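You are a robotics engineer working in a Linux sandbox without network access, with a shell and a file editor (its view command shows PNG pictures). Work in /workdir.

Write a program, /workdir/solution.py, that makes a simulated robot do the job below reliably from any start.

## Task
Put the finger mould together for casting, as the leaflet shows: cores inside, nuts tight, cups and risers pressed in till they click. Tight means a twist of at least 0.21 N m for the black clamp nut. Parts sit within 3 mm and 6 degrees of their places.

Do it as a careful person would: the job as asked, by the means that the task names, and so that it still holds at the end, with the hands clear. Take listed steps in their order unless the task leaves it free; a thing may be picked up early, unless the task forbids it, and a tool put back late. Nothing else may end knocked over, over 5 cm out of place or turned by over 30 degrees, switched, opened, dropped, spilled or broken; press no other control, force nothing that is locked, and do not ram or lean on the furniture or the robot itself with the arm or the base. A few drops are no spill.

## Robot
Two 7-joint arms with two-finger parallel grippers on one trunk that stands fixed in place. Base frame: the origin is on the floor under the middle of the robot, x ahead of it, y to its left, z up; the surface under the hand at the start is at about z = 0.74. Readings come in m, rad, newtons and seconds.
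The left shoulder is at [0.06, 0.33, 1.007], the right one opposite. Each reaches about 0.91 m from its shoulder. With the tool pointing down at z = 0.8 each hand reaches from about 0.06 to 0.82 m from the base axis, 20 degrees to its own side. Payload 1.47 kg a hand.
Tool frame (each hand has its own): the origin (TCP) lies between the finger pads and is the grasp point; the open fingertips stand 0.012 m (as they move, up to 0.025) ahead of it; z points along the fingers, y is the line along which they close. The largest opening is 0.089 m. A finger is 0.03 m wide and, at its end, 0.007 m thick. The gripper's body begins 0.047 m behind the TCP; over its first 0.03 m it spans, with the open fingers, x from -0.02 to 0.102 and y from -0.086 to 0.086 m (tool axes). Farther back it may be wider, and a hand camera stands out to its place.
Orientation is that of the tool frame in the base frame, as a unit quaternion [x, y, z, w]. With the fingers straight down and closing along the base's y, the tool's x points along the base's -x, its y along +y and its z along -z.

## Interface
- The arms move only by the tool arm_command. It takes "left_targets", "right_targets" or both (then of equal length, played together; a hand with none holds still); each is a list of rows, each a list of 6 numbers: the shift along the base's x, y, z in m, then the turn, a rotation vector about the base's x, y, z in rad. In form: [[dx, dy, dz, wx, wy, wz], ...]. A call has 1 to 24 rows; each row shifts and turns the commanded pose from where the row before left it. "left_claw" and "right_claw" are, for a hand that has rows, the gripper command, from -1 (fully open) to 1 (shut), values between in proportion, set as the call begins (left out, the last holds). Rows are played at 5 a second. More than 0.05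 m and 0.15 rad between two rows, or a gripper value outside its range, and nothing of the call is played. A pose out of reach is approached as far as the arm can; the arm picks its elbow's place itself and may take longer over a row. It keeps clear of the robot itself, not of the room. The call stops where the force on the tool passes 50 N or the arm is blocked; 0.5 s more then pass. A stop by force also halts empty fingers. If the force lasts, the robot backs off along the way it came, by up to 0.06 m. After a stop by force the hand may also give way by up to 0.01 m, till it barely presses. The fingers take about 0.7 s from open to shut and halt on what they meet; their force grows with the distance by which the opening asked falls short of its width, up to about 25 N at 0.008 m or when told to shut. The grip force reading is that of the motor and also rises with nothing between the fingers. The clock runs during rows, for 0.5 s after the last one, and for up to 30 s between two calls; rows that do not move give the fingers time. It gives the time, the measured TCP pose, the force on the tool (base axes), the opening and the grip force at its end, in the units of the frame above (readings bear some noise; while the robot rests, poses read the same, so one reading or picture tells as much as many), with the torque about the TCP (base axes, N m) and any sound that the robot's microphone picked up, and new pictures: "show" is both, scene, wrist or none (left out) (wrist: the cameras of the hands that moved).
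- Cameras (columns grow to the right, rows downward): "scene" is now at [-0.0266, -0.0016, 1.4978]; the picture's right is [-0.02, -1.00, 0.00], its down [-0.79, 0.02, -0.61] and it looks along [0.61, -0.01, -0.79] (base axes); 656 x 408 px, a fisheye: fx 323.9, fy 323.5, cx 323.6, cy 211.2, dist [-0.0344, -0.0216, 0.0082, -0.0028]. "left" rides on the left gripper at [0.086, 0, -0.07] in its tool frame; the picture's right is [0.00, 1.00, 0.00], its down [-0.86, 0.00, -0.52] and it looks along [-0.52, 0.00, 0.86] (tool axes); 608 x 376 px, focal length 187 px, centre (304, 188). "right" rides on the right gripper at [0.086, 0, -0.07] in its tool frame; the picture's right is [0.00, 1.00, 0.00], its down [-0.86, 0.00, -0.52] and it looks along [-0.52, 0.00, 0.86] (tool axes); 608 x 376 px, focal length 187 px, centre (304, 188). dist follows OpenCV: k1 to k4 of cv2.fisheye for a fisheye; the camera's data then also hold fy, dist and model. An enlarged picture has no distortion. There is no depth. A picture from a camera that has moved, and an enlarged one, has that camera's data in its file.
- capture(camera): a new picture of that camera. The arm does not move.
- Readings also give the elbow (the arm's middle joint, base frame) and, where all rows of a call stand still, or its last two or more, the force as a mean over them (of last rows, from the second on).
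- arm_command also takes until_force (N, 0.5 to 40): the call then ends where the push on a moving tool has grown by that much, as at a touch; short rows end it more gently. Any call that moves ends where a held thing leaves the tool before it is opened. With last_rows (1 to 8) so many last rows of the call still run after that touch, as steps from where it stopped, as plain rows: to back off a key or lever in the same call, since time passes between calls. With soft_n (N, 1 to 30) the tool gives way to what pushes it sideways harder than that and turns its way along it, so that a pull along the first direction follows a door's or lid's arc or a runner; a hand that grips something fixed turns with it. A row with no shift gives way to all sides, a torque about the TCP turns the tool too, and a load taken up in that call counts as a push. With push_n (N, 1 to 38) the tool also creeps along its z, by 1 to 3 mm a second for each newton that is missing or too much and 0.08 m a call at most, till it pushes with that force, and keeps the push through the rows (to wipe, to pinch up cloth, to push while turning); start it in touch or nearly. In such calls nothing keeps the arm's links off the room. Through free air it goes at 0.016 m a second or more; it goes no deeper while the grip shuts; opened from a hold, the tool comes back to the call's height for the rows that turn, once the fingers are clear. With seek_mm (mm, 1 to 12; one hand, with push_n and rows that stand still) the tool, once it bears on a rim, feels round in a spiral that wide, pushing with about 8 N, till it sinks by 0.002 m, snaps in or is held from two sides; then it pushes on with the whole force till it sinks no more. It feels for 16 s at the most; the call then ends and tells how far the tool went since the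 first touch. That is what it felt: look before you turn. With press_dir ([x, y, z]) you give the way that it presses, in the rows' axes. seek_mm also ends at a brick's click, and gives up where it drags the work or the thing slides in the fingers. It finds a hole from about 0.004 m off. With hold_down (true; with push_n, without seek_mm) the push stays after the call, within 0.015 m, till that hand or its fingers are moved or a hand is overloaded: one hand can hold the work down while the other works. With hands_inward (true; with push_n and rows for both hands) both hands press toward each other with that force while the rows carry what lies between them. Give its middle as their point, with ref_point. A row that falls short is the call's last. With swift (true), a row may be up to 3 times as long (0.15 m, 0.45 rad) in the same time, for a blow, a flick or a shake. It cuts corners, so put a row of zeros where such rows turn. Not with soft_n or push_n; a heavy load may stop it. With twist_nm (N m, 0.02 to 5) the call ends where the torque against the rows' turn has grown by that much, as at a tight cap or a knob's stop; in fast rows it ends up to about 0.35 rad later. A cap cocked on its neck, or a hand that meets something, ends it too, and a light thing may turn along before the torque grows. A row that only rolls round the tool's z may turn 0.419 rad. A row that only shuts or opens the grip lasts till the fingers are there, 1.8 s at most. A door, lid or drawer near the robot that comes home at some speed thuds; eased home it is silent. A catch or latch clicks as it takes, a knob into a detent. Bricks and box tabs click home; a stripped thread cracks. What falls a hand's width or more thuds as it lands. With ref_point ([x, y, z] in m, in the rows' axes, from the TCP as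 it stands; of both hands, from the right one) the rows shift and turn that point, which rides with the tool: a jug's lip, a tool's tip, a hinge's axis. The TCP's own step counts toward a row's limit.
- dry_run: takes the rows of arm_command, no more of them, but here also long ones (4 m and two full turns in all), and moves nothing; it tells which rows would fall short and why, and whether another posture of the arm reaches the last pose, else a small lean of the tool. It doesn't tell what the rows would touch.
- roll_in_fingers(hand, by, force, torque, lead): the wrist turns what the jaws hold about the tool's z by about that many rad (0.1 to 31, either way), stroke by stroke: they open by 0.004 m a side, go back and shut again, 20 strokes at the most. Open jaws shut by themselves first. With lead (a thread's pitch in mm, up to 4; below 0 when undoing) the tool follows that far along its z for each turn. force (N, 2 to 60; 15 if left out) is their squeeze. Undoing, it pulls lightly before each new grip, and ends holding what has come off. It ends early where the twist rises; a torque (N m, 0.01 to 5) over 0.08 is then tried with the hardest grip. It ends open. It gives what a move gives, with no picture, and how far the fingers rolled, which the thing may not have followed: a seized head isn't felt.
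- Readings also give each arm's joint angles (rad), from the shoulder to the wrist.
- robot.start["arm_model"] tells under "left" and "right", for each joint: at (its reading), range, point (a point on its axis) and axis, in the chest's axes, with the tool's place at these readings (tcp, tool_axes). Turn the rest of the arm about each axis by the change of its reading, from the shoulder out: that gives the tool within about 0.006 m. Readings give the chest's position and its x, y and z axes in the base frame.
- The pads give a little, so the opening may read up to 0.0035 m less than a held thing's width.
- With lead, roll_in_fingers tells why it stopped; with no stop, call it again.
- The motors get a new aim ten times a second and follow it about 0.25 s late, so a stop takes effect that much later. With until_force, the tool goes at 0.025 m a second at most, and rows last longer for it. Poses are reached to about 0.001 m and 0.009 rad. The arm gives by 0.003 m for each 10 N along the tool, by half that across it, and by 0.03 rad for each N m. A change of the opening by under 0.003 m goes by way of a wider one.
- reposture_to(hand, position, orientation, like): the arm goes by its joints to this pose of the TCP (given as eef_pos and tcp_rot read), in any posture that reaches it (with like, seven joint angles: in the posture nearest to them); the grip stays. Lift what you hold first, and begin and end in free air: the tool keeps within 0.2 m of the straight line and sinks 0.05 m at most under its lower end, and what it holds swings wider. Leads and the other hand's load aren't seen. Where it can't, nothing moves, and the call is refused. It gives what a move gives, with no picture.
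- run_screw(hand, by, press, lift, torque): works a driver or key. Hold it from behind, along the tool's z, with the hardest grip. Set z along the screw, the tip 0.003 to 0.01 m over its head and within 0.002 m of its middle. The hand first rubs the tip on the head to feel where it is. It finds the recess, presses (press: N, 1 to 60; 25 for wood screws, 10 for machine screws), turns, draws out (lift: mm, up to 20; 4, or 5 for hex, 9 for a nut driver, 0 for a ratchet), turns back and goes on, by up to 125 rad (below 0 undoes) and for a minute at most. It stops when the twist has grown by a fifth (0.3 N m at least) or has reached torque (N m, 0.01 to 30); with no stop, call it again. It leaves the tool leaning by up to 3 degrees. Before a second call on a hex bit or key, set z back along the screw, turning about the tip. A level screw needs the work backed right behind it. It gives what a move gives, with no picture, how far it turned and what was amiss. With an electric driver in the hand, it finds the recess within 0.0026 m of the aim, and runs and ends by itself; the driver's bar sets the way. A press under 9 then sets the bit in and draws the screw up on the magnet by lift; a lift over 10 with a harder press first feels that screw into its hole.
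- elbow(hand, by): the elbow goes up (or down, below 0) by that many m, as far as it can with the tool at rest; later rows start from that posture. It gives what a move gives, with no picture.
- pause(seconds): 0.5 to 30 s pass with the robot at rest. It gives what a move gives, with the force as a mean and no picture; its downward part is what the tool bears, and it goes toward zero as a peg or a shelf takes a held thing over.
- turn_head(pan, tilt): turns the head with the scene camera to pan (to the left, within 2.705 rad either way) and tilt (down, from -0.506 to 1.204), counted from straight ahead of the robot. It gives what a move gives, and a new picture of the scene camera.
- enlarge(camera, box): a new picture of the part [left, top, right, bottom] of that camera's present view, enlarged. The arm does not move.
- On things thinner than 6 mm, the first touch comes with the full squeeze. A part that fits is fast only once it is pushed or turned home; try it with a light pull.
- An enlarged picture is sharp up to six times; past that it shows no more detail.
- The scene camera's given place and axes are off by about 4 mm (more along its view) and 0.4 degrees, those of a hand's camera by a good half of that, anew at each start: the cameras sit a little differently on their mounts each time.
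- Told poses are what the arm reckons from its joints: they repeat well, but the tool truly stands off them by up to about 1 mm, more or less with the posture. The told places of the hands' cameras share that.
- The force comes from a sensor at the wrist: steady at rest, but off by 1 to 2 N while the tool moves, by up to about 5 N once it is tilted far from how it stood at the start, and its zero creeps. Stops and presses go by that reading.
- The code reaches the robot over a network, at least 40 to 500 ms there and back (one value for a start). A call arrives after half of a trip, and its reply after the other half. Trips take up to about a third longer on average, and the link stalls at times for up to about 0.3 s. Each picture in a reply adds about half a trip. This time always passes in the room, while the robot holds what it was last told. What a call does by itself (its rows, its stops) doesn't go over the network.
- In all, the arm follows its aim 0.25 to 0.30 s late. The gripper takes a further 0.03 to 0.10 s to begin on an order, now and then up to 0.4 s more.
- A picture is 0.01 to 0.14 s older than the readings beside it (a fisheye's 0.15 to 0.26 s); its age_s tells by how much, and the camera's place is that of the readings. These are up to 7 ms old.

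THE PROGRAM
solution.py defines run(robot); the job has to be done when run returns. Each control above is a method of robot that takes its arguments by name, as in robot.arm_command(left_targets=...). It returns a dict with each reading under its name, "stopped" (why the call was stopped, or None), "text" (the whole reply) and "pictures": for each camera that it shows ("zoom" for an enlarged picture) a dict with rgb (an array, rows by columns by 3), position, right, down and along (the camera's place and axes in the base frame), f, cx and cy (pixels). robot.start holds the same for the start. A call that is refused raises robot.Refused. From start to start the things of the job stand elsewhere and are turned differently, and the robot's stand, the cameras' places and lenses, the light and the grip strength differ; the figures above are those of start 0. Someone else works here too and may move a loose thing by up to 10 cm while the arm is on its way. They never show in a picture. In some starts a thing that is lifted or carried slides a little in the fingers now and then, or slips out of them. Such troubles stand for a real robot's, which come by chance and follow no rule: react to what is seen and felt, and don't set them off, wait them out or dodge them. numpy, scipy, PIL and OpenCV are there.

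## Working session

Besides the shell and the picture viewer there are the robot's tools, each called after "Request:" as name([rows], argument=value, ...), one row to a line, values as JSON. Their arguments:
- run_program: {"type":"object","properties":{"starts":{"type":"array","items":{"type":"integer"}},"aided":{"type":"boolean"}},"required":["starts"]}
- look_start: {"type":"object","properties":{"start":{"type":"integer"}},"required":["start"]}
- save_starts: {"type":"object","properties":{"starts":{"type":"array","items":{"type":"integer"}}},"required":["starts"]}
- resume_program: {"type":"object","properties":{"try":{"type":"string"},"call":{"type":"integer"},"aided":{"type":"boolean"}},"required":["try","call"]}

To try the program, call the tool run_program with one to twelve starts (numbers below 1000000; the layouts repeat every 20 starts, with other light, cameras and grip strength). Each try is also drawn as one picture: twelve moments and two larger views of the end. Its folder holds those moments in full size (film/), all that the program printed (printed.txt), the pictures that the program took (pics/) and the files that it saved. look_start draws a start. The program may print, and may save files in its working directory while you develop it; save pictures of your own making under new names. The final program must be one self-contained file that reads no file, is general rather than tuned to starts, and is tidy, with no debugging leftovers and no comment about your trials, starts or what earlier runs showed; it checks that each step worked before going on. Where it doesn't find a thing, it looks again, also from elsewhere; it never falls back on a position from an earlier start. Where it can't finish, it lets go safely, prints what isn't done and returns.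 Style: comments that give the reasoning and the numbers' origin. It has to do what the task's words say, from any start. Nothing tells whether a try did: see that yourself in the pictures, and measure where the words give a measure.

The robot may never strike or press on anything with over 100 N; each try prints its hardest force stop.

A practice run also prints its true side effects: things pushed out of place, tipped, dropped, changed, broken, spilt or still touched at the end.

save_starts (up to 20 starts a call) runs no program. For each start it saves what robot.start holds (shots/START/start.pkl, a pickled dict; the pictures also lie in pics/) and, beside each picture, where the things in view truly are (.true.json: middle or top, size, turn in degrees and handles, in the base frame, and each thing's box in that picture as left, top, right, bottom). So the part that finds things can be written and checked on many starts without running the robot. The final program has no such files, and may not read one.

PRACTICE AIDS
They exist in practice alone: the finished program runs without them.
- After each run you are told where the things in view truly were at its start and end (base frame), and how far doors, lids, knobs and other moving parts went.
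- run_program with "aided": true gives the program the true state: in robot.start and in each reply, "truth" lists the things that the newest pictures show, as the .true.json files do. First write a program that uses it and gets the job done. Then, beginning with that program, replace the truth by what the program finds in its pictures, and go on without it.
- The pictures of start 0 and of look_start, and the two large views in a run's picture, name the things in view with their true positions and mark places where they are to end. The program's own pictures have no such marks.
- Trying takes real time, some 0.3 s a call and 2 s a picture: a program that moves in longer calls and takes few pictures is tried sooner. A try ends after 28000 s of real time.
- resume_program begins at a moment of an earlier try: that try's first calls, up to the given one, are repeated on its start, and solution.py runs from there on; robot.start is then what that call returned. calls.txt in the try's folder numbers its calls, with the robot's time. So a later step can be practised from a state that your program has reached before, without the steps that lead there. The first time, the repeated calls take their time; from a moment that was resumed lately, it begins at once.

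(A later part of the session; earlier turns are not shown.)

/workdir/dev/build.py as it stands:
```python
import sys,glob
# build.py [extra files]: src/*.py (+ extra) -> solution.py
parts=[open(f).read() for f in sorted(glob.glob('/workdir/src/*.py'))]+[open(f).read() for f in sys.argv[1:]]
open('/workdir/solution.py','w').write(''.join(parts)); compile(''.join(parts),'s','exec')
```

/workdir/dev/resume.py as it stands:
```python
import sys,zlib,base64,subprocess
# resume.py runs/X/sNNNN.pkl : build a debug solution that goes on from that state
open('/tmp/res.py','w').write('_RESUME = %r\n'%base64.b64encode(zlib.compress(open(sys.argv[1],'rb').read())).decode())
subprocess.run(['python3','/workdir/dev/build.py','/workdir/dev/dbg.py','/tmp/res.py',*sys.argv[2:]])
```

```bash
cd /workdir; ls runs/017_start0 | head -8; ls runs/017_start0 | wc -l; cut -c1-210 runs/017_start0/log.txt | grep -v "force on the tool changed" | head -150
```

```text
calls.txt
d0015_survey.jpg
d0017_match_grey_half.jpg
d0019_match_orange_half.jpg
d0021_match_clamp_plate.jpg
d0023_match_dowel_block.jpg
d0027_match_rack.jpg
d0029_seen_core.jpg
203
     0 c1   calibrate left True [ 0.38  1.64 -6.37]
     0 c2   calibrate right True [ 1.13 -0.55 -0.42]
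    18 c15  stock cpu 34 rack:0.83 dowel block:0.87 clutter:1.00 leaflet:1.00 clamp plate:1.00 orange half:0.96 grey half:0.98 riser:0.79 nut:0.77 riser:0.76 nut:0.75 riser:0.75 dowel:0.81 cup:0.78 dowel:0.76 w
    57 c17   match grey half 0.94 [551.  273.5 740.3] yaw -96.0 z [0.001, -0.0, 1.0] moved [4.56 4.31 0.32] true[-0.01  0.54  0.32]
    60 c19   match orange half 0.96 [380.3 247.  740.5] yaw -97.4 z [0.001, -0.001, 1.0] moved [4.46 4.72 0.46] true[-0.73  0.94  0.46]
    64 c21   match clamp plate 0.78 [524.4   6.1 739.4] yaw -89.9 z [-0.001, -0.001, 1.0] moved [ 3.57  5.93 -0.58] true[-0.6   1.08 -0.58]
    68 c23   match dowel block 0.91 [341.1   6.2 740.3] yaw 90.1 z [0.0, 0.0, 1.0] moved [3.48 6.8  0.28] 
    80 c27   match rack 0.90 [ 457.8 -239.1  739.6] yaw -0.0 z [-0.005, -0.001, 1.0] moved [ 4.96  7.26 -0.32] 
    80 c27  stand [ 8.51  6.67 -4.56] [ 1.37 -3.17  0.53]
    80 c27  ADVANCE orange half
    84 c29   seen core 0.85 [ 480.7 -402.3  745.5] yaw -156.8 z [-0.064, -0.026, 0.998] moved [-1.54 -0.77 -0.45] true[-0.49 -0.33 -0.02]
    89 c31   seen core 0.78 [ 418.  -298.6  766.1] yaw -87.9 z [-0.008, -0.1, 0.995] moved [ 0.33 -0.6  -0.92] true[-0.04  0.11  1.59]
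    92 c33   seen core 0.82 [ 455.9 -223.   764.2] yaw -119.4 z [-0.183, -0.044, 0.982] moved [-0.45 -0.23  0.43] true[-0.57  0.87  0.67]
    92 c33   TAKE orange half [380.3 247.  740.5] yaw -97.4 z [0.001, -0.001, 1.0]
    98 c37    match orange half 0.96 [381.1 245.7 740.4] yaw -97.3 z [0.001, -0.005, 1.0] moved [ 0.86 -1.25 -0.09] true[ 0.13 -0.3   0.37]
    98 c37    seen orange half 0.96 [381.1 245.7 740. ] yaw -97.3 z [-0.0, 0.0, 1.0] moved [ 0.86 -1.25 -0.46] true[ 0.13 -0.31  0.  ]
   109 c44   took right grip 0 open 0.038 cpu 0.2
   109 c44   PUT IN cost 0.4 tool [524.6 -78.9 776.3] yaw 90.1 z [0.0, 0.0, -1.0]
   112 c46    match clamp plate 0.89 [525.3   5.  740. ] yaw -90.1 z [0.004, -0.002, 1.0] moved [ 0.98 -1.22 -0.04] true[ 0.41 -0.11 -0.04]
   116 c48    in hand 0.92 shift [ 0.17  0.03 -0.  ] turn [ 1.02  6.83 -2.42] open 0.038 true[-0.13 -0.29  0.76]
   122 c50    lower short 31.0 off [-0.18 -0.57] F [ 0.2 -0.3 -2.1]
   142 c51      . right joints allow a turn about the tool's z of: [4.712, -2.618] the right tool went since the first touch: [-0.0016, 0.0004, -0.0016]
   147 c54    check 0.61 off [-0.58 -0.32  5.84] z [-0.02  0.03  1.  ] true[ 2.28  0.96 -8.  ]
   147 c54  PRINT orange half: it lies 5.9 mm and 2 degrees off its place
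   147 c54  ADVANCE orange half
   154 c64   stock cpu 24 rack:0.90 dowel block:0.91 clutter:1.00 leaflet:1.00 clamp plate:1.00 grey half:0.94 riser:0.77 nut:0.77 riser:0.77 nut:0.76 riser:0.74 dowel:0.80 cup:0.79 washer:0.77 dowel:0.76 cup:0
   154 c64   TAKE orange half [524.9   4.4 755.9] yaw -90.9 z [-0.02, 0.034, 0.999]
   188 c68    match orange half 0.85 [524.1   4.8 755.7] yaw -89.7 z [-0.02, 0.035, 0.999] moved [-0.81  0.49 -0.12] true[ 0.89  1.13 -2.27]
   188 c68    seen orange half 0.85 [524.1   4.8 755.7] yaw -89.7 z [-0.02, 0.035, 0.999] moved [-0.81  0.49 -0.12] true[ 0.89  1.13 -2.27]
   200 c75   took left grip 1 open 0.038 cpu 0.3
   200 c75   PUT IN cost 0.1 tool [525.5  90.  776.3] yaw -90.1 z [0.0, 0.0, -1.0]
   203 c77    match clamp plate 0.91 [522.7   5.2 739.9] yaw -90.9 z [0.004, 0.001, 1.0] moved [-2.49  0.26 -0.12] true[-0.21  1.22 -0.12]
   207 c79    in hand 0.89 shift [ 0.57 -0.05  0.3 ] turn [-2.23  1.2   1.43] open 0.038 true[0.12 0.09 0.63]
   217 c82    lower short 0.8 off [ 0.27 -0.42] F [ 0.8 -0.5  0. ]
   221 c85    check 0.98 off [-0.25  0.05  0.11] z [0.01 0.   1.  ] true[-0.33  0.18 -0.  ]
   221 c85   PRINT orange half is in place
   221 c85  ADVANCE dowel
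   221 c85   TAKE dowel [414.6 109.8 740. ] yaw 0.0 z [-0.0, -0.0, 1.0]
   235 c91    seen dowel 0.94 [414.5 109.  740. ] yaw -0.1 z [-0.0, 0.0, 1.0] moved [-0.17 -0.84  0.  ] true[-0.54 -0.05  0.  ]
   246 c98   took right grip 1 open 0.0096 cpu 0.3
   246 c98   PUT IN cost 0.0 tool [563.8 -51.5 796. ] yaw 29.1 z [0.0, 0.0, -1.0]
   250 c100   match orange half 0.82 [523.5   5.2 750.2] yaw -90.8 z [0.0, -0.003, 1.0] moved [ 0.8  -0.03  0.24] true[0.48 0.15 0.24]
   250 c101   in hand 0.79 shift [-2.08 -0.09  0.95] turn [ 1.34 20.69  0.03] open 0.0096 true[-1.03 -0.55 -0.79]
   256 c103   lower short 15.1 off [0.81 0.15] F [-0.3 -0.1  0.6]
   262 c104     . arm_command stopped in row 2 (right hand): it sank and bears again, or is held from two sides; the commanded pose is now the measured one heard None
   262 c104     . right joints allow a turn about the tool's z of: [3.665, -3.665] the right tool went since the first touch: [-0.0025, -0.0014, -0.016] stopped in row 2 (right hand): it sank and bears again, o
   266 c107   check 0.94 off [-0.34 -0.21  0.82] z [-0.01 -0.01  1.  ] true[ 0.67  0.59 -0.  ]
   266 c107  PRINT dowel is in place
   266 c107 ADVANCE dowel
   266 c107  TAKE dowel [316.3  81.2 740. ] yaw 0.0 z [-0.0, -0.0, 1.0]
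   271 c111   seen dowel 0.91 [316.2  80.9 740. ] yaw 0.1 z [-0.0, -0.0, 1.0] moved [-0.11 -0.34  0.  ] true[ 0.15 -0.15  0.  ]
   282 c118  took right grip 0 open 0.0099 cpu 0.3
   282 c118  PUT IN cost 0.0 tool [566.3  60.6 796. ] yaw 44.2 z [0.0, 0.0, -1.0]
   285 c120   match orange half 0.82 [522.9   4.3 750. ] yaw -90.7 z [-0.0, -0.003, 1.0] moved [-0.61 -0.95  0.04] true[-0.14  0.23  0.04]
   285 c121   in hand 0.83 shift [-0.17  0.07  0.  ] turn [ 4.02  6.59 -0.01] open 0.0099 true[ 0.02 -0.27 -0.45]
   292 c123   lower short 0.2 off [ 0.44 -0.13] F [0.  0.  0.4]
   296 c126   check 0.98 off [-0.05 -0.32 -0.72] z [-0. -0.  1.] true[-0.45 -0.27 -0.  ]
   296 c126  PRINT dowel is in place
   296 c126 ADVANCE core
   296 c126  TAKE core [ 455.9 -223.   764.2] yaw -119.4 z [-0.183, -0.044, 0.982]
   313 c132   seen core 0.82 [ 455.4 -223.1  763.8] yaw -121.0 z [-0.141, 0.008, 0.99] moved [-0.42  0.04 -0.41] true[-0.99  0.91  0.26]
   324 c139  took left grip 2 open 0.0158 cpu 0.6
   324 c139  PUT IN cost 0.1 tool [463.   39.  795.1] yaw -0.7 z [0.0, 0.0, -1.0]
   328 c141   match orange half 0.87 [522.8   4.4 750.2] yaw -90.9 z [-0.001, 0.0, 1.0] moved [-0.07  0.13  0.24] true[-0.21  0.38  0.24]
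   328 c142   in hand 0.81 shift [-0.6  -0.03 -0.01] turn [ 1.16  4.02 -2.73] open 0.0158 true[-1.05  0.15  0.35]
   335 c144   lower short 1.0 off [ 0.77 -0.28] F [-0.5  0.4  1.9]
   339 c147   check 0.86 off [ 1.24 -0.28  0.39] z [-0.02 -0.01  1.  ] true[-1.97  0.52  0.5 ]
   339 c147  PRINT core is in place
   339 c147 ADVANCE core
   339 c147  TAKE core [ 418.  -298.6  766.1] yaw -87.9 z [-0.008, -0.1, 0.995]
   351 c152   seen core 0.85 [ 417.6 -298.6  765.9] yaw -88.5 z [-0.024, -0.01, 1.0] moved [-0.44  0.22 -0.2 ] true[-0.48  0.33  1.39]
   365 c158   seen core 0.85 [ 417.5 -299.   765.4] yaw -88.5 z [-0.024, 0.005, 1.0] moved [-0.07 -0.27 -0.53] true[-0.55  0.06  0.86]
   376 c165  took left grip 0 open 0.0158 cpu 1.0
   376 c165  PUT IN cost 0.1 tool [453.  -28.5 795.1] yaw -0.9 z [0.0, 0.0, -1.0]
   380 c167   match orange half 0.87 [522.5   4.5 750.2] yaw -90.9 z [-0.001, -0.001, 1.0] moved [-0.28  0.08  0.22] true[-0.48  0.47  0.22]
   380 c168   in hand 0.81 shift [-0.63 -0.04  0.  ] turn [ 1.13 -2.17  0.3 ] open 0.0158 true[-1.08 -0.14  0.03]
   387 c170   lower short 0.7 off [ 0.15 -0.02] F [-0.3  0.6  1.1]
   390 c173   check 0.87 off [0.96 0.26 0.98] z [-0.03 -0.    1.  ] true[-1.31 -0.37  0.5 ]
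   390 c173  PRINT core is in place
   390 c173 ADVANCE core
   390 c173  TAKE core [ 480.7 -402.3  745.5] yaw -156.8 z [-0.064, -0.026, 0.998]
   402 c178   seen core 0.85 [ 481.1 -401.2  746.4] yaw -157.6 z [0.034, 0.012, 0.999] moved [0.69 1.17 0.89] true[0.2  0.84 0.87]
   414 c185  took right grip 2 open 0.0165 cpu 0.6
   414 c185  PUT IN cost 0.4 tool [462.2   5.4 795.1] yaw -0.9 z [0.0, 0.0, -1.0]
   418 c187   match orange half 0.85 [522.9   4.8 750.3] yaw -90.9 z [-0.002, -0.001, 1.0] moved [0.31 0.35 0.33] true[-0.17  0.82  0.33]
   418 c188   in hand 0.78 shift [ 0.2 -0.  -0. ] turn [0.79 1.25 6.25] open 0.0165 true[-0.55  0.61  0.5 ]
   425 c190   lower short 0.7 off [0.4  0.07] F [-0.5 -0.5  1.4]
   429 c193   check 0.82 off [0.7  0.27 0.17] z [-0.02 -0.01  1.  ] true[-1.45 -0.04  0.5 ]
   429 c193  PRINT core is in place
   429 c193 ADVANCE grey half
   429 c193  TAKE grey half [551.  273.5 740.3] yaw -96.0 z [0.001, -0.0, 1.0]
   441 c198   match grey half 0.98 [551.1 273.6 740.4] yaw -96.1 z [0.002, -0.001, 1.0] moved [0.17 0.09 0.09] true[0.16 0.63 0.41]
   441 c198   seen grey half 0.98 [551.2 273.6 740. ] yaw -96.1 z [-0.0, 0.0, 1.0] moved [ 0.18  0.09 -0.32] true[0.16 0.63 0.  ]
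   452 c205  took left grip 1 open 0.038 cpu 0.2
   452 c205  PUT IN cost 0.1 tool [524.1  89.8 792.3] yaw -90.9 z [0.0, 0.0, -1.0]
   456 c207   match orange half 0.87 [522.7   7.2 749.1] yaw -90.8 z [0.003, -0.001, 1.0] moved [-0.08  2.34 -0.92] true[-0.23  3.17 -0.92]
   460 c209   in hand 0.97 shift [ 0.56 -0.01 -0.12] turn [ 1.92  3.39 -0.2 ] open 0.038 true[-0.91  0.39  0.89]
   464 c211   lower short 40.0 off [ 0.03 -0.22] F [ 0.4 -0.2 -1.9]
   471 c212     . arm_command stopped in row 2 (left hand): it sank and bears again, or is held from two sides; the commanded pose is now the measured one heard None
   471 c212     . left joints allow a turn about the tool's z of: [2.618, -4.887] the left tool went since the first touch: [-0.0004, -0.0013, -0.0398] stopped in row 2 (left hand): it sank and bears again, or 
   474 c215   check 0.95 off [-0.05 -1.61  0.53] z [0. 0. 1.] true[-0.26  2.17 -0.  ]
   474 c215  PRINT grey half is in place
   474 c215 ADVANCE washer
   474 c215  TAKE washer [ 527.6 -403.3  740. ] yaw -0.0 z [-0.0, 0.0, 1.0]
   486 c220   seen washer 0.94 [ 526.9 -405.1  740. ] yaw -0.0 z [0.0, 0.0, 1.0] moved [-0.67 -1.81  0.  ] true[-0.1  -0.12  0.35]
   497 c227  took right grip 0 open 0.0277 cpu 0.3
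   497 c227  PUT IN cost 0.3 tool [521.6 -75.8 808.5] yaw 29.2 z [0.0, 0.0, -1.0]
   501 c229   match grey half 0.93 [522.8   4.4 766.2] yaw -90.8 z [-0.0, -0.003, 1.0] moved [ 0.08 -2.76  0.25] true[-0.18 -0.59  0.25]
   501 c230   in hand 0.92 shift [-0.9   0.02  0.12] turn [ 0.36  8.15 -0.01] open 0.0277 true[-0.47 -0.99 -0.56]
   507 c232   lower short 22.7 off [ 0.2  -0.41] F [ 0.1 -0.2  0.1]
   516 c233     . arm_command stopped in row 2 (right hand): it sank and bears again, or is held from two sides; the commanded pose is now the measured one heard None
   516 c233     . right joints allow a turn about the tool's z of: [3.665, -3.665] the right tool went since the first touch: [-0.0007, -0.0007, -0.0002] stopped in row 2 (right hand): it sank and bears again, 
   519 c236   check 0.82 off [-0.13 -0.67  0.36] z [-0.02 -0.    1.  ] true[-0.27  0.45  0.35]
   519 c236  PRINT washer is in place
   519 c236 ADVANCE washer
   519 c236  TAKE washer [428.4 -45.  740. ] yaw -0.0 z [-0.0, 0.0, 1.0]
   534 c242   seen washer 0.88 [427.8 -45.9 740. ] yaw -0.0 z [-0.0, -0.0, 1.0] moved [-0.55 -0.92  0.  ] true[-0.17  0.06  0.35]
   546 c250  took left grip 0 open 0.0277 cpu 0.4
   546 c250  PUT IN cost 0.3 tool [523.9  87.4 808.5] yaw -30.8 z [0.0, 0.0, -1.0]
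   550 c252   match grey half 0.92 [522.4   4.9 766.4] yaw -90.7 z [0.001, -0.0, 1.0] moved [-0.39  0.48  0.37] true[-0.57 -0.08  0.37]
   550 c253   in hand 0.96 shift [-1.4  -0.01 -0.11] turn [0.14 3.57 0.  ] open 0.0277 true[-1.66  0.8   0.26]
   557 c255   lower short 7.6 off [-0.18 -0.36] F [ 0.3 -0.3 -0.5]
   563 c256     . arm_command stopped in row 2 (left hand): it sank and bears again, or is held from two sides; the commanded pose is now the measured one heard None
   563 c256     . left joints allow a turn about the tool's z of: [3.665, -3.142] the left tool went since the first touch: [-0.0018, 0.0011, -0.0003] stopped in row 2 (left hand): it sank and bears again, or i
   567 c259   check 0.93 off [-0.42  0.42 -0.23] z [ 0.   -0.01  1.  ] true[-0.58 -0.09  0.35]
   567 c259  PRINT washer is in place
   567 c259 ADVANCE nut
   567 c259  TAKE nut [351.7 -89.  740. ] yaw -7.4 z [0.0, 0.0, 1.0]
   572 c263   seen nut 0.96 [350.4 -88.1 740. ] yaw -9.0 z [0.0, -0.0, 1.0] moved [-1.32  0.96  0.  ] 
   585 c271  took left grip 0 open 0.032 cpu 0.5
   585 c271  PUT IN cost 0.1 tool [523.4  87.9 823.6] yaw 44.3 z [0.0, 0.0, -1.0]
   590 c273   match grey half 0.91 [523.4   4.7 766. ] yaw -90.7 z [-0.0, -0.0, 1.0] moved [ 0.95 -0.25 -0.01] true[ 0.37 -0.33 -0.01]
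   590 c274   in hand 0.88 shift [ 0.37 -0.05 -0.2 ] turn [-2.74 -4.02  0.09] open 0.032 
   596 c276   lower short 15.5 off [ 0.51 -0.29] F [ 0.1 -0.1  0.7]
   601 c277     . arm_command stopped in row 2 (left hand): it sank and bears again, or is held from two sides; the commanded pose is now the measured one heard None
   601 c277     . left joints allow a turn about the tool's z of: [4.887, -1.92] the left tool went since the first touch: [-0.0022, -0.001, -0.0075] stopped in row 2 (left hand): it sank and bears again, or is
   666 c278      . fingers rolled: 20.246 strokes: 7
   727 c279      . fingers rolled: 15.708 strokes: 6
   752 c280      . roll_in_fingers the twist at the wrist rose to the torque asked for heard None
   752 c280      . fingers rolled: 1.92 strokes: 3 stopped: the twist at the wrist rose to the torque asked for
   752 c280   tightened, over seat 2.2032057640670732
   756 c283   check 0.85 off [-1.    0.46  1.4 ] z [0.   0.02 1.  ] 
   756 c283  PRINT nut is in place
   756 c283 ADVANCE nut
   756 c283  TAKE nut [426.   45.7 740. ] yaw -1.0 z [0.0, 0.0, 1.0]
   768 c288   seen nut 0.88 [425.5  45.6 740. ] yaw 0.4 z [0.0, -0.0, 1.0] moved [-0.48 -0.1   0.  ] 
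   780 c295  took right grip 0 open 0.032 cpu 0.5
   780 c295  PUT IN cost 0.0 tool [522.3 -78.3 823.6] yaw 44.3 z [0.0, 0.0, -1.0]
   784 c297   match grey half 0.94 [522.8   4.1 766.4] yaw -90.7 z [-0.0, -0.002, 1.0] moved [-0.54 -0.61  0.41] true[-0.16 -0.94  0.41]
   784 c298   in hand 0.83 shift [-0.49 -0.08 -0.18] turn [-1.88  1.57  0.11] open 0.032 
```

```bash
cd /workdir; cat > dev/lg.sh <<'E'
# lg.sh run [from call] [to call]: the log, short
awk -v a=${2:-0} -v b=${3:-99999} '{n=substr($2,2)+0; if(n>=a&&n<=b)print}' runs/$1/log.txt | grep -v "force on the tool changed\|it sank and bears again.*heard None\|ADVANCE\|is in place" | sed -e 's/\(left\|right\) joints allow.*went since the first touch/seek/; s/stopped in row 2 .*//; s/  */ /g; s/\[ /[/g; s/ z \[-\?0.0, -\?0.0, -\?1.0\]//' | cut -c1-${W:-170}
E
sh dev/lg.sh 017_start0 299 | grep -v "match grey\|TAKE"
```

```text
 790 c300 lower short 7.9 off [-0.24 -0.03] F [-0.2 -0.5 0.5]
 854 c301 . fingers rolled: 18.85 strokes: 7
 916 c302 . fingers rolled: 16.232 strokes: 6
 950 c303 . roll_in_fingers the twist at the wrist rose to the torque asked for heard None
 950 c303 . fingers rolled: 3.194 strokes: 4 stopped: the twist at the wrist rose to the torque asked for
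 950 c303 tightened, over seat 0.5803438050884235
 954 c306 check 0.82 off [-0.04 0.47 0.94] z [-0.01 -0. 1. ] 
 966 c310 seen cup 0.94 [557.3 -335.8 744.8] yaw -112.9 z [-0.27, -0.889, 0.37] moved [6.34 -0.92 0.02] true[2.34 1.71 -0.32]
 978 c317 took right grip 4 open 0.0264 cpu 1.0
 978 c317 PUT IN cost 1.9 tool [480.7 42.5 819. ] yaw -15.7 z [0.552, -0.155, -0.819]
 989 c321 in hand 0.96 shift [0.82 0.05 -0.78] turn [0.49 13.94 0.5 ] open 0.0264 true[-0.17 -0.08 -0.98]
 996 c323 lower short -0.8 off [-0.75 -0.36] F [0.3 0. -0.6]
 999 c324 press True 816.5 [0. 0.1 0.2]
 1002 c327 check 1.00 off [-0.35 -0. -0.17] z [-0. -0. 1.] true[0.23 0.34 -0. ]
 1023 c333 seen cup 0.95 [553. -142.1 744.8] yaw 91.8 z [-0.028, 0.929, 0.37] moved [-0.32 0.18 0. ] true[-0.51 1.11 -0.34]
 1038 c341 took left grip 9 open 0.0267 cpu 3.8
 1038 c341 SET DOWN [446.2 -199. 753.5] yaw -0.0 z [-0.929, 0.0, 0.37] cost 9.2 tool [429.7 -199. 781.7] yaw -0.0 z [0.005, 0.0, -1.0]
 1045 c343 in hand 0.91 shift [0.23 0.13 -0.18] turn [-0.95 -1.07 1.53] open 0.0267 true[-0.81 0.22 -0.27]
 1050 c345 lower short 0.4 off [-0.17 -0.33] F [-0.2 0. -0.1]
 1058 c351 seen cup 0.95 [446.6 -199. 753.5] yaw -0.4 z [-0.929, 0.007, 0.37] moved [0.38 0.12 0. ] true[-0.62 0.12 -0.63]
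 1069 c358 took left grip 5 open 0.0264 cpu 0.3
 1069 c358 PUT IN cost 1.6 tool [494.5 -9.7 819. ] yaw -90.8 z [0.008, 0.574, -0.819]
 1074 c361 in hand 0.96 shift [-1.53 -0. 0.44] turn [0.49 40.16 -0.31] open 0.0264 true[-0.19 0.57 0.27]
 1081 c363 lower short 0.3 off [0.44 -0.24] F [2.8 -1.3 -0.3]
 1084 c364 press True 818.3000000000001 [1.4 -1.2 1. ]
 1088 c367 check 0.99 off [0.14 -0.36 0.37] z [0. -0. 1.] true[-0.96 0.23 -0. ]
 1094 c371 seen cup 0.88 [636.1 0.6 740. ] yaw -0.1 moved [-0.8 -1.2 0. ] true[-0.91 0.62 0.5 ]
 1104 c378 took left grip 0 open 0.0267 cpu 0.3
 1104 c378 PUT IN cost 0.4 tool [493.7 -28.8 822.6] yaw -90.7
 1108 c381 in hand 0.93 shift [0.23 -0.02 -0.21] turn [-0.21 0.07 -0. ] open 0.0267 true[-0.02 0.82 0.7 ]
 1115 c383 lower short 0.0 off [0.12 -0.46] F [1. -1. -3.1]
 1118 c384 press True 821.6 [-3.6 2. 9.2]
 1122 c387 check 0.99 off [-0.26 -0.13 0.26] z [0. -0. 1.] true[-0.2 0.63 -0. ]
 1141 c393 seen riser 0.92 [596.8 -141.9 746.4] yaw -10.8 z [0.187, 0.982, 0.0] moved [1.17 -1.68 0. ] true[0.8 -0.85 0.41]
 1153 c400 took right grip 8 open 0.0119 cpu 2.2
 1153 c400 SET DOWN [501.6 156.3 746.4] yaw -93.4 z [-0.866, 0.5, 0.0] cost 12.0 tool [479.5 169. 766.2] yaw 150.0
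 1159 c402 in hand 0.86 shift [0.25 -0.1 0.24] turn [0.15 -0.49 3.82] open 0.0119 true[0.68 -0.72 -0.11]
 1164 c404 lower short -0.2 off [-0.11 -0.14] F [0. -0.7 0.4]
 1177 c411 seen riser 0.93 [501.3 157.3 746.5] yaw 60.1 z [-0.867, 0.498, 0.0] moved [-0.35 0.95 0.04] true[0.65 0.95 0.45]
 1190 c419 took right grip 7 open 0.0119 cpu 0.3
 1190 c419 PUT IN cost 2.4 tool [572. -45.8 815.9] yaw -45.7 z [-0.476, 0.488, -0.731]
 1196 c422 in hand 0.93 shift [-2.73 -0.4 2.58] turn [-0.4 25.07 4.24] open 0.0119 true[-1.37 2.63 0.69]
 1202 c424 lower short 6.6 off [-0.04 0.3 ] F [0. -0.5 0.6]
 1207 c425 . arm_command 
 1207 c425 . seek: [-0.0021, 0.0001, -0.0066] heard: snap 
 1209 c426 press True 815.9 [-0.2 -0.4 1.4]
 1213 c429 check 0.99 off [-0.56 0.11 1.15] z [0. -0. 1.] true[0.22 1.03 -0.55]
 1225 c434 seen riser 1.00 [600.3 140.3 740. ] yaw 0.0 moved [-0.28 -1.27 0. ] true[-0.74 0.31 0.45]
 1236 c441 took left grip 1 open 0.0125 cpu 0.4
 1236 c441 PUT IN cost 0.0 tool [557. 39. 826.1] yaw -30.7
 1239 c444 in hand 0.84 shift [-0.58 -0.04 -0.02] turn [-2.59 9.63 0.02] open 0.0125 true[-0.78 0.61 -0.01]
 1246 c446 lower short 0.3 off [0.04 0.03] F [0.9 -0.7 -2.7]
 1249 c447 press True 826.9 [-5.1 3.5 9.5]
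 1253 c450 check 0.98 off [0.03 0.42 0.31] z [0. -0. 1.] true[-0.74 0.02 -0.55]
 1265 c455 seen riser 0.94 [650.9 -242.1 740. ] yaw 0.0 moved [-0.78 -1.48 0. ] true[-0.07 -0.13 0.45]
 1276 c462 took right grip 1 open 0.0132 cpu 0.3
 1276 c462 PUT IN cost 0.1 tool [555.8 4. 826.1] yaw 89.2
 1281 c465 in hand 0.90 shift [-0.5 0.24 0.17] turn [7.45 7.34 -0.08] open 0.0129 true[0.92 -1.19 -0.05]
 1287 c467 lower short -0.2 off [-0.5 -0.26] F [0.6 -0.3 -1.7]
 1290 c468 press True 826.2 [-4.9 -4.1 9.5]
 1294 c471 check 0.96 off [0.03 -0.03 0.65] z [-0. 0. 1.] true[0.12 -0.63 -0.55]
 1301 c472 PRINT the mould is together
 1301 c472 END cpu 110.00468759
```

View /workdir/runs/017_start0/film.png

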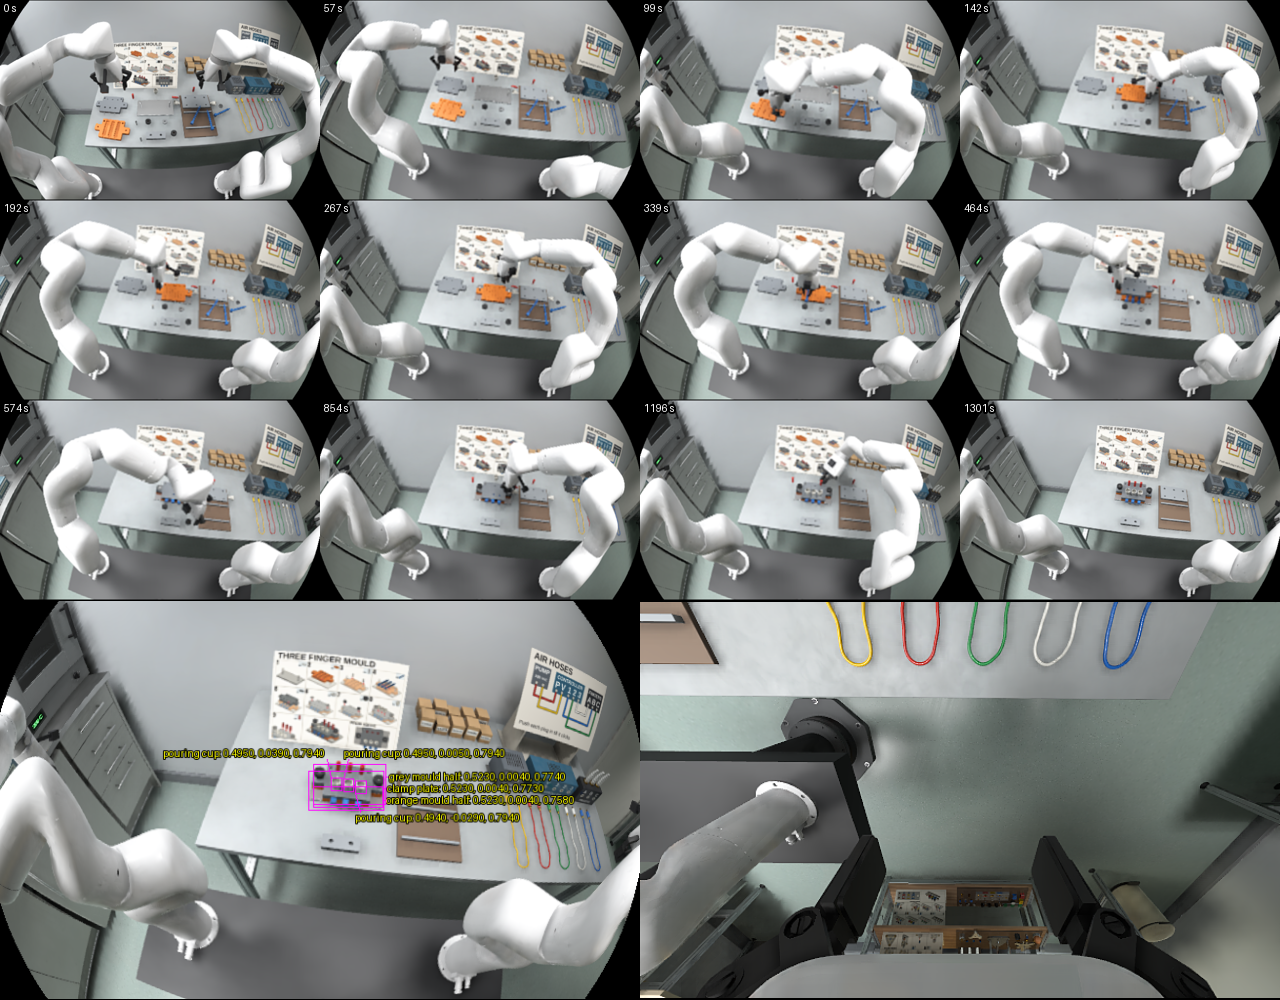

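```bash
cd /workdir; sh dev/lg.sh 017_start7 | grep -n "" | sed -n '1,200p' | grep -v "match orange\|match grey" | cut -d: -f2- | awk 'NR>6' | head -75
```

```text
 83 c29 stand [3.49 -9.35 -0.51] [-6.77 -1.22 -0.24]
 88 c31 seen core 0.86 [309.2 -72. 751.8] yaw -149.2 z [-0.032, 0.104, 0.994] moved [-0.74 0.02 -0.07] true[-0.85 0.27 0.29]
 94 c33 seen core 0.82 [317.9 -245.1 766.1] yaw 89.7 z [0.009, -0.001, -1.0] moved [0.66 -0.19 -5.65] true[-1.07 -0.1 -3.44]
 98 c36 seen core 0.85 [318.2 -189.5 764.8] yaw -91.0 z [-0.034, -0.006, 0.999] moved [0.83 0.47 -1.99] true[-0.93 0.46 0.27]
 98 c36 TAKE orange half [301. 308.3 740.3] yaw -92.9 z [0.0, 0.002, 1.0]
 116 c43 seen orange half 0.94 [300.8 308.4 740. ] yaw -92.9 moved [-0.17 0.09 -0.31] true[-0.19 -0.63 0. ]
 129 c51 took right grip 0 open 0.038 cpu 0.2
 129 c51 PUT IN cost 0.2 tool [424.1 -29.8 776.3] yaw 89.8
 132 c53 match clamp plate 0.93 [425.4 54.9 739.8] yaw -89.8 z [0.003, 0.004, 1.0] moved [1.15 -0.17 -0.22] true[0.52 0.01 -0.22]
 135 c55 in hand 0.91 shift [-0.06 0.09 -0.02] turn [5.01 -3.27 -1.52] open 0.038 true[0.48 0.14 -0.47]
 144 c58 lower short -0.1 off [0. 0.16] F [-0.8 0. 1.6]
 148 c61 check 0.93 off [-0.04 -0.37 0.14] z [-0. 0. 1.] true[-0.56 -0.12 -0. ]
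 148 c61 TAKE dowel [551.7 -64.9 740. ] yaw -0.0
 153 c65 seen dowel 0.85 [551.6 -64. 740. ] yaw -0.1 moved [-0.18 0.84 0. ] true[-0.43 -0.02 0. ]
 162 c72 took right grip 0 open 0.01 cpu 0.3
 162 c72 PUT IN cost 0.0 tool [467.3 111. 796. ] yaw 45.2
 166 c75 in hand 0.73 shift [-0.67 -0.01 -0.04] turn [-0.86 -3.27 -0. ] open 0.01 true[-0.04 0.6 0.34]
 172 c77 lower short 0.2 off [0.03 -0.14] F [-0.9 -0.5 2.5]
 175 c80 check 0.99 off [0.07 -0.15 -0.53] z [-0.01 -0. 1. ] true[-0.58 -0.19 -0. ]
 175 c80 TAKE dowel [346.6 65.8 740. ] yaw 0.0
 180 c84 seen dowel 0.78 [347.7 65.4 740. ] yaw 0.2 moved [1.12 -0.36 0. ] true[0.68 -0.59 0. ]
 190 c91 took right grip 0 open 0.01 cpu 0.5
 190 c91 PUT IN cost 0.0 tool [467.5 -1.2 796. ] yaw 45.0
 193 c94 in hand 0.81 shift [-0.12 0.02 -0.04] turn [0.71 2.37 0. ] open 0.01 true[-0.01 0.32 -0.5 ]
 199 c96 lower short -0.2 off [-0.17 -0.01] F [-0.6 -0.5 2.3]
 202 c99 check 0.89 off [0.16 0.2 -0.2 ] z [0. 0. 1.] true[-0.75 -0.44 -0. ]
 202 c99 TAKE core [318.2 -189.5 764.8] yaw -91.0 z [-0.034, -0.006, 0.999]
 220 c106 seen core 0.81 [317.7 -189.9 764.6] yaw -90.2 z [-0.022, -0.004, 1.0] moved [-0.39 -0.36 -0.2 ] true[-1.32 0.1 0.07]
 231 c114 took left grip 0 open 0.016 cpu 0.5
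 231 c114 PUT IN cost 0.2 tool [355.9 20.5 795.1] yaw 0.0
 234 c117 in hand 0.86 shift [-0.18 0.1 -0.05] turn [0.74 2.12 3.94] open 0.016 true[-1.58 0.15 0.5 ]
 240 c119 lower short 0.4 off [0.44 0.18] F [0. 0.1 1.9]
 244 c122 check 0.85 off [0.81 0.06 0.27] z [-0.02 -0.01 1. ] true[-2.31 -0.43 0.5 ]
 244 c122 TAKE core [309.2 -72. 751.8] yaw -149.2 z [-0.032, 0.104, 0.994]
 251 c126 seen core 0.90 [309.2 -71.9 752.3] yaw -150.2 z [-0.014, 0.103, 0.995] moved [0.04 0.09 0.54] true[-0.81 0.36 0.82]
 261 c133 took left grip 6 open 0.016 cpu 0.5
 261 c133 PUT IN cost 0.2 tool [359.8 88.7 795.2] yaw -0.1 z [-0.199, 0.0, -0.98]
 265 c136 in hand 0.84 shift [-0.1 0.09 -0.06] turn [0.94 3.42 1.64] open 0.016 true[-0.42 0.02 1.02]
 271 c138 lower short 1.0 off [0.69 -0.17] F [-0.1 -0.3 2.2]
 274 c141 check 0.87 off [1.1 0.1 1.43] z [0. -0.01 1. ] true[-2.01 -0.52 0.5 ]
 274 c141 TAKE core [317.9 -245.1 766.1] yaw 89.7 z [0.009, -0.001, -1.0]
 281 c145 seen core 0.89 [318.1 -245.2 766.5] yaw 89.8 z [-0.04, -0.002, -0.999] moved [0.04 -0.11 0.4 ] true[-1.03 -0.22 -3.04]
 292 c152 took left grip 16 open 0.0127 cpu 2.0
 292 c152 SET DOWN [569. -112. 751.5] yaw 30.0 cost 29.2 tool [559.5 -95.5 773.6] yaw -60.0 z [-0.0, -0.0, -1.0]
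 297 c154 in hand 0.84 shift [-0.09 0.05 0.05] turn [0.88 -6.55 1.26] open 0.0127 true[-1.5 -0.13 -3.06]
 302 c156 lower short -0.4 off [-0.14 -0.12] F [-1.1 0.4 4.6]
 306 c158 TAKE core [569. -112. 751.5] yaw 30.0
 314 c163 seen core 0.93 [568.6 -112.9 743.5] yaw 30.3 z [-0.001, -0.012, -1.0] moved [-0.4 -0.97 -8.03] true[-1.4 -0.97 -7.03]
 314 c163 PRINT core: no hand can get at it
 322 c174 stock cpu 28 rack:0.95 dowel block:0.94 clutter:1.00 leaflet:1.00 clamp plate:1.00 orange half:1.00 dowel:1.00 dowel:1.00 core:1.00 core:1.00 grey half:0.98 nut
 322 c174 PRINT core: no hand can get at it
 356 c183 stock cpu 28 rack:0.95 dowel block:0.94 clutter:1.00 leaflet:1.00 clamp plate:1.00 orange half:1.00 dowel:1.00 dowel:1.00 core:1.00 core:1.00 grey half:0.98 nut
 356 c183 PRINT core: no hand can get at it
 390 c192 stock cpu 28 rack:0.95 dowel block:0.94 clutter:1.00 leaflet:1.00 clamp plate:1.00 orange half:1.00 dowel:1.00 dowel:1.00 core:1.00 core:1.00 grey half:0.98 nut
 390 c192 comb core
 428 c195 find_near core [0.29 0.54 0.74] False
 431 c197 find_near core [0.47 0.54 0.74] False
 434 c199 find_near core [0.65 0.54 0.74] False
 438 c201 find_near core [0.29 0.35 0.74] False
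 441 c203 find_near core [0.47 0.35 0.74] False
 445 c205 find_near core [0.65 0.35 0.74] False
 461 c210 find_near core [0.29 0.16 0.74] False
 465 c213 find_near core [0.47 0.16 0.74] False
 479 c217 find_near core [0.65 0.16 0.74] False
 484 c219 find_near core [0.29 -0.03 0.74] False
 487 c221 find_near core [0.47 -0.03 0.74] False
 490 c223 find_near core [0.65 -0.03 0.74] False
 494 c225 find_near core [0.29 -0.22 0.74] False
 497 c227 find_near core [0.47 -0.22 0.74] False
 510 c231 find_near core [0.65 -0.22 0.74] False
 514 c233 find_near core [0.29 -0.41 0.74] False
 517 c235 find_near core [0.47 -0.41 0.74] False
 521 c237 find_near core [0.65 -0.41 0.74] False
 521 c237 PRINT core: no hand can get at it
 528 c247 stock cpu 32 rack:0.95 dowel block:0.94 clutter:1.00 leaflet:1.00 clamp plate:1.00 orange half:1.00 dowel:1.00 dowel:1.00 core:1.00 core:1.00 grey half:0.98 nut
```

```bash
cd /workdir; cat dev/sheet.py; cat > dev/ds.py <<'E'
import sys,glob,cv2,numpy as np
# ds.py out-columns files... : contact sheet to pics/a.png
cols=int(sys.argv[1]); ims=[]
for f in sys.argv[2:]:
    im=cv2.imread(f); s=min(608/im.shape[1],376/im.shape[0]); im=cv2.resize(im,None,fx=s,fy=s,interpolation=cv2.INTER_AREA)
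    c=np.zeros((376,608,3),np.uint8); c[:im.shape[0],:im.shape[1]]=im; ims.append(c)
while len(ims)%cols: ims.append(np.zeros_like(ims[0]))
cv2.imwrite('/workdir/pics/a.png',np.vstack([np.hstack(ims[i:i+cols]) for i in range(0,len(ims),cols)]))
E
cd runs/017_start7; ls pics | sed -n '18,26p'; python3 ../../dev/ds.py 2 d0033_seen* d0036_seen* d0145_seen* d0163_seen* d0154_hand* d0117_hand*
```

```text
import sys
from PIL import Image, ImageDraw
def sheet(files,out,cols=3,size=500):
    ims=[Image.open(f).convert('RGB') if isinstance(f,str) else Image.fromarray(f) for f in files]
    rows=(len(ims)+cols-1)//cols
    hs=max(int(i.height*size/max(i.size)) for i in ims)
    S=Image.new('RGB',(cols*size,rows*hs))
    for k,i in enumerate(ims):
        s=size/max(i.size); i=i.resize((int(i.width*s),int(i.height*s)),Image.LANCZOS)
        if isinstance(files[k],str): ImageDraw.Draw(i).text((3,3),files[k].split('/')[-1],fill=(255,0,255))
        S.paste(i,((k%cols)*size,(k//cols)*hs))
    S.save(out)
if __name__=='__main__':
    sheet(sys.argv[4:],sys.argv[1],int(sys.argv[2]),int(sys.argv[3]))
012_zoom.png
013_zoom.json
013_zoom.png
014_zoom.json
014_zoom.png
015_zoom.json
015_zoom.png
016_zoom.json
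016_zoom.png
```

View /workdir/pics/a.png

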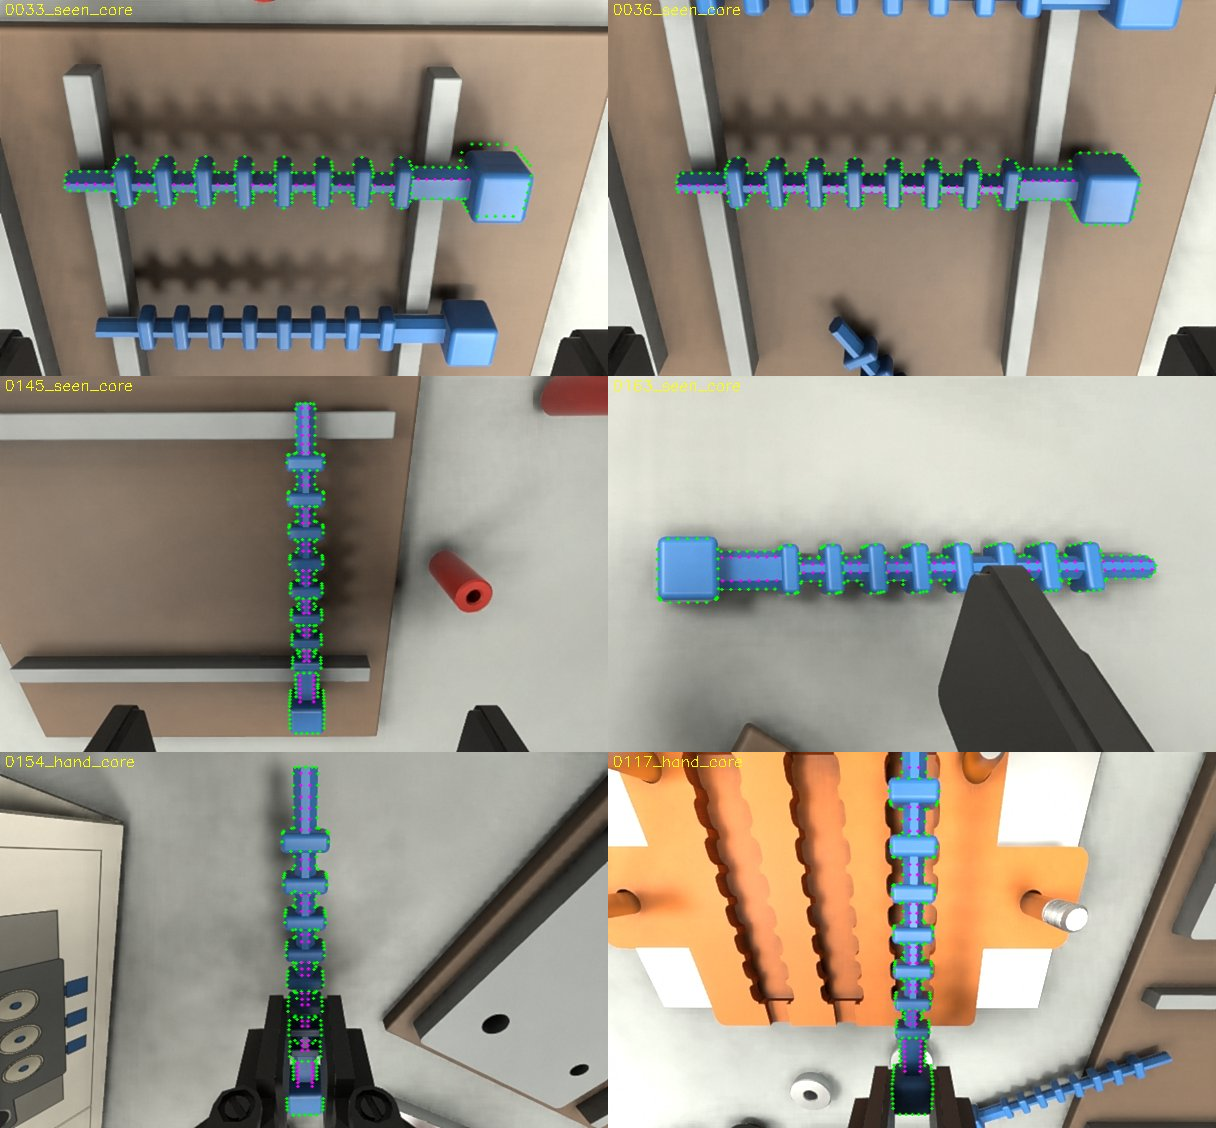

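```bash
cd /workdir; sh dev/lg.sh 017_start13 0 260| grep -v "match orange\|match grey\|find_near" | awk 'NR>6' | head -62
```

```text
 72 c28 stand [-3.69 11.71 4.27] [7.46 1.69 2.16]
 77 c30 seen core 0.73 [311.9 -25.8 767.4] yaw -57.8 z [-0.03, 0.055, -0.998] moved [-0.61 0.84 -3.82] true[0.78 0.31 -3.1 ]
 82 c32 seen core 0.82 [335.6 -175.1 755.8] yaw -161.6 z [0.145, -0.129, 0.981] moved [-4.35 1.56 2.52] true[-1.05 -0.38 -0.79]
 84 c34 seen core 0.83 [456.7 -228.6 764.4] yaw -18.3 z [-0.021, -0.019, 1.0] moved [-11.79 4.98 13.6 ] true[-0.35 -0.63 -0.15]
 84 c34 TAKE orange half [338.2 424.3 740.4] yaw -91.2 z [-0.001, -0.0, 1.0]
 93 c39 seen orange half 0.97 [338.9 425.3 740. ] yaw -91.2 moved [0.63 0.97 -0.43] true[0.87 1.26 0. ]
 102 c46 took left grip 1 open 0.0381 cpu 0.3
 102 c46 PUT IN cost 0.3 tool [522.7 263.5 776.3] yaw -92.2
 105 c48 match clamp plate 0.92 [520.4 179.1 740.3] yaw -92.5 z [0.002, 0.001, 1.0] moved [1.01 0.58 0.26] true[1.45 2.13 0.26]
 108 c50 in hand 0.94 shift [-0.25 -0.1 -0.1 ] turn [-0.81 3.13 -2.97] open 0.0381 true[0.93 1.45 0.27]
 113 c52 lower short 40.4 off [-0.21 -0.43] F [-0.4 -1. -0.2]
 120 c53 . seek: [-0.0012, -0.0003, -0.0399] 
 123 c56 check 0.94 off [-1. -0.31 0.62] z [0.01 0. 1. ] true[2.4 2.09 -0. ]
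 123 c56 TAKE dowel [527.3 35.8 744.9] yaw 37.7 z [-0.612, 0.791, 0.0]
 138 c62 seen dowel 0.96 [526.3 34.8 744.9] yaw 37.5 z [-0.609, 0.793, 0.0] moved [-0.99 -0.92 -0. ] true[0.33 -0.9 -0.06]
 147 c69 took right grip 7 open 0.0099 cpu 2.1
 147 c69 PUT IN cost 4.6 tool [558.9 97.3 788.1] yaw -92.5 z [0.028, 0.642, -0.766]
 155 c73 in hand 0.90 shift [0.83 -0.29 0.64] turn [-3.89 -31.84 5.82] open 0.0099 true[0.87 0.01 0.04]
 161 c75 lower short 0.4 off [-0.42 0.19] F [-0.9 -0.9 3.1]
 164 c78 check 0.95 off [0.11 0.13 0.16] z [-0. -0.01 1. ] true[0.19 0.81 -0. ]
 164 c78 TAKE dowel [420.3 129.9 740. ] yaw 0.0
 177 c84 seen dowel 0.96 [419.9 131.3 740. ] yaw -0.2 moved [-0.38 1.34 0. ] true[0.88 1.26 0. ]
 185 c91 took left grip 0 open 0.0099 cpu 0.4
 185 c91 PUT IN cost 0.0 tool [562.9 231.7 796. ] yaw -17.4
 188 c94 in hand 0.84 shift [-0.23 -0.06 -0.3 ] turn [-2.66 6.45 0.23] open 0.0099 true[0.17 0.94 -0.04]
 193 c96 lower short 0.5 off [-0.07 -0.02] F [0. -0.4 0.4]
 196 c99 check 0.99 off [0.02 0.19 0.03] z [0.02 -0.01 1. ] true[0.2 1.3 -0. ]
 196 c99 TAKE core [335.6 -175.1 755.8] yaw -161.6 z [0.145, -0.129, 0.981]
 204 c103 seen core 0.82 [337.4 -173.4 758. ] yaw -161.5 z [0.224, -0.11, 0.968] moved [2.01 1.74 2.24] true[0.96 1.36 1.45]
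 214 c111 took left grip 0 open 0.0159 cpu 0.5
 214 c111 PUT IN cost 0.1 tool [448.3 147. 795.1] yaw -2.4
 218 c114 in hand 0.87 shift [0.23 0.07 0.06] turn [0.95 -2.31 -1.04] open 0.0159 true[-0.02 0.89 1.04]
 223 c116 lower short 0.5 off [0.47 -0.27] F [-0.3 -0.4 1.4]
 226 c119 check 0.84 off [0.97 -0.07 0.97] z [-0.04 -0. 1. ] true[-0.8 0.55 0.5 ]
 226 c119 TAKE core [456.7 -228.6 764.4] yaw -18.3 z [-0.021, -0.019, 1.0]
 240 c125 seen core 0.80 [457.4 -229.3 763.8] yaw -17.4 z [-0.041, -0.002, 0.999] moved [0.66 -0.7 -0.57] true[0.31 -1.33 -0.72]
 249 c132 took right grip 0 open 0.0159 cpu 0.5
 249 c132 PUT IN cost 0.1 tool [451.1 215. 795.1] yaw -2.4
 254 c135 in hand 0.79 shift [0.22 -0.12 -0.08] turn [1.74 10.13 -7.34] open 0.0159 true[-0.99 -0.4 -0.38]
 259 c137 lower short 0.3 off [-0.06 0.3 ] F [-0.4 -0.1 0.1]
 262 c140 check 0.87 off [1.23 -0.43 -0.03] z [-0.03 -0. 1. ] true[-1.3 0.1 0.5]
 262 c140 TAKE core [311.9 -25.8 767.4] yaw -57.8 z [-0.03, 0.055, -0.998]
 270 c144 seen core 0.83 [311.1 -26.4 764.4] yaw -57.6 z [-0.029, -0.001, -1.0] moved [-0.77 -0.67 -3.03] true[0.01 -0.37 -6.13]
 281 c152 took right grip 41 open 0.0156 cpu 2.6
 281 c152 SET DOWN [368.4 -111. 759. ] yaw 180.0 z [-0.97, 0.0, -0.242] cost 17.5 tool [382. -169. 787.4] yaw 0.0 z [-0.515, 0.0, -0.857]
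 287 c153 . arm_command stopped in row 23 (right hand): the held thing left the tool; the commanded pose is now the measured one heard None
 287 c153 PRINT core: the core has left the fingers
 293 c163 stock cpu 30 rack:0.92 dowel block:0.89 clutter:1.00 clutter:1.00 leaflet:1.00 clamp plate:1.00 orange half:1.00 dowel:1.00 dowel:1.00 core:1.00 core:1.00 grey 
 329 c165 seen core 0.83 [345.9 -46.2 764.2] yaw -137.8 z [-0.019, 0.064, -0.998] moved [-1.97 0.27 2.66] true[0.81 -1.07 -0.29]
 329 c165 TAKE core [345.9 -46.2 764.2] yaw -137.8 z [-0.019, 0.064, -0.998]
 344 c171 seen core 0.83 [345.8 -45.9 763.3] yaw -136.9 z [-0.09, 0.012, -0.996] moved [-0.27 0.22 -0.88] true[0.55 -0.86 -1.17]
 356 c179 took left grip 41 open 0.0156 cpu 3.0
 356 c179 SET DOWN [368.4 -111. 759. ] yaw 180.0 z [-0.97, 0.0, -0.242] cost 17.6 tool [382. -169. 787.4] yaw 0.0 z [-0.515, 0.0, -0.857]
 362 c181 in hand 0.87 shift [0.78 0.04 0.13] turn [-0.78 -2.63 -1.12] open 0.0156 true[0.36 0.02 -0.22]
 366 c183 lower short -0.1 off [0.24 0.16] F [-0.3 -0.6 0.2]
 369 c185 TAKE core [368.5 -111. 756.5] yaw 0.0 z [-1.0, 0.0, 0.0]
 376 c189 seen core 0.85 [368.9 -110.3 753. ] yaw -103.0 z [-1.0, 0.011, -0.006] moved [0.36 0.68 -3.46] true[-0.64 0.68 -2.98]
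 390 c197 took left grip 23 open 0.0099 cpu 2.9
 390 c197 SET DOWN [368.5 -111. 756.5] yaw 180.0 z [-1.0, 0.0, -0.0] cost 16.8 tool [368.5 -107. 778.5] yaw -90.0
 393 c199 in hand 0.75 shift [-1.51 -0.08 1.14] turn [-0.1 13.71 2.15] open 0.0099 true[0.5 2. -4.4]
 398 c201 lower short -3.1 off [-0.62 0.04] F [-0.6 -0.3 -0.6]
 401 c203 TAKE core [368.5 -111. 756.5] yaw 180.0 z [-1.0, 0.0, -0.0]
```

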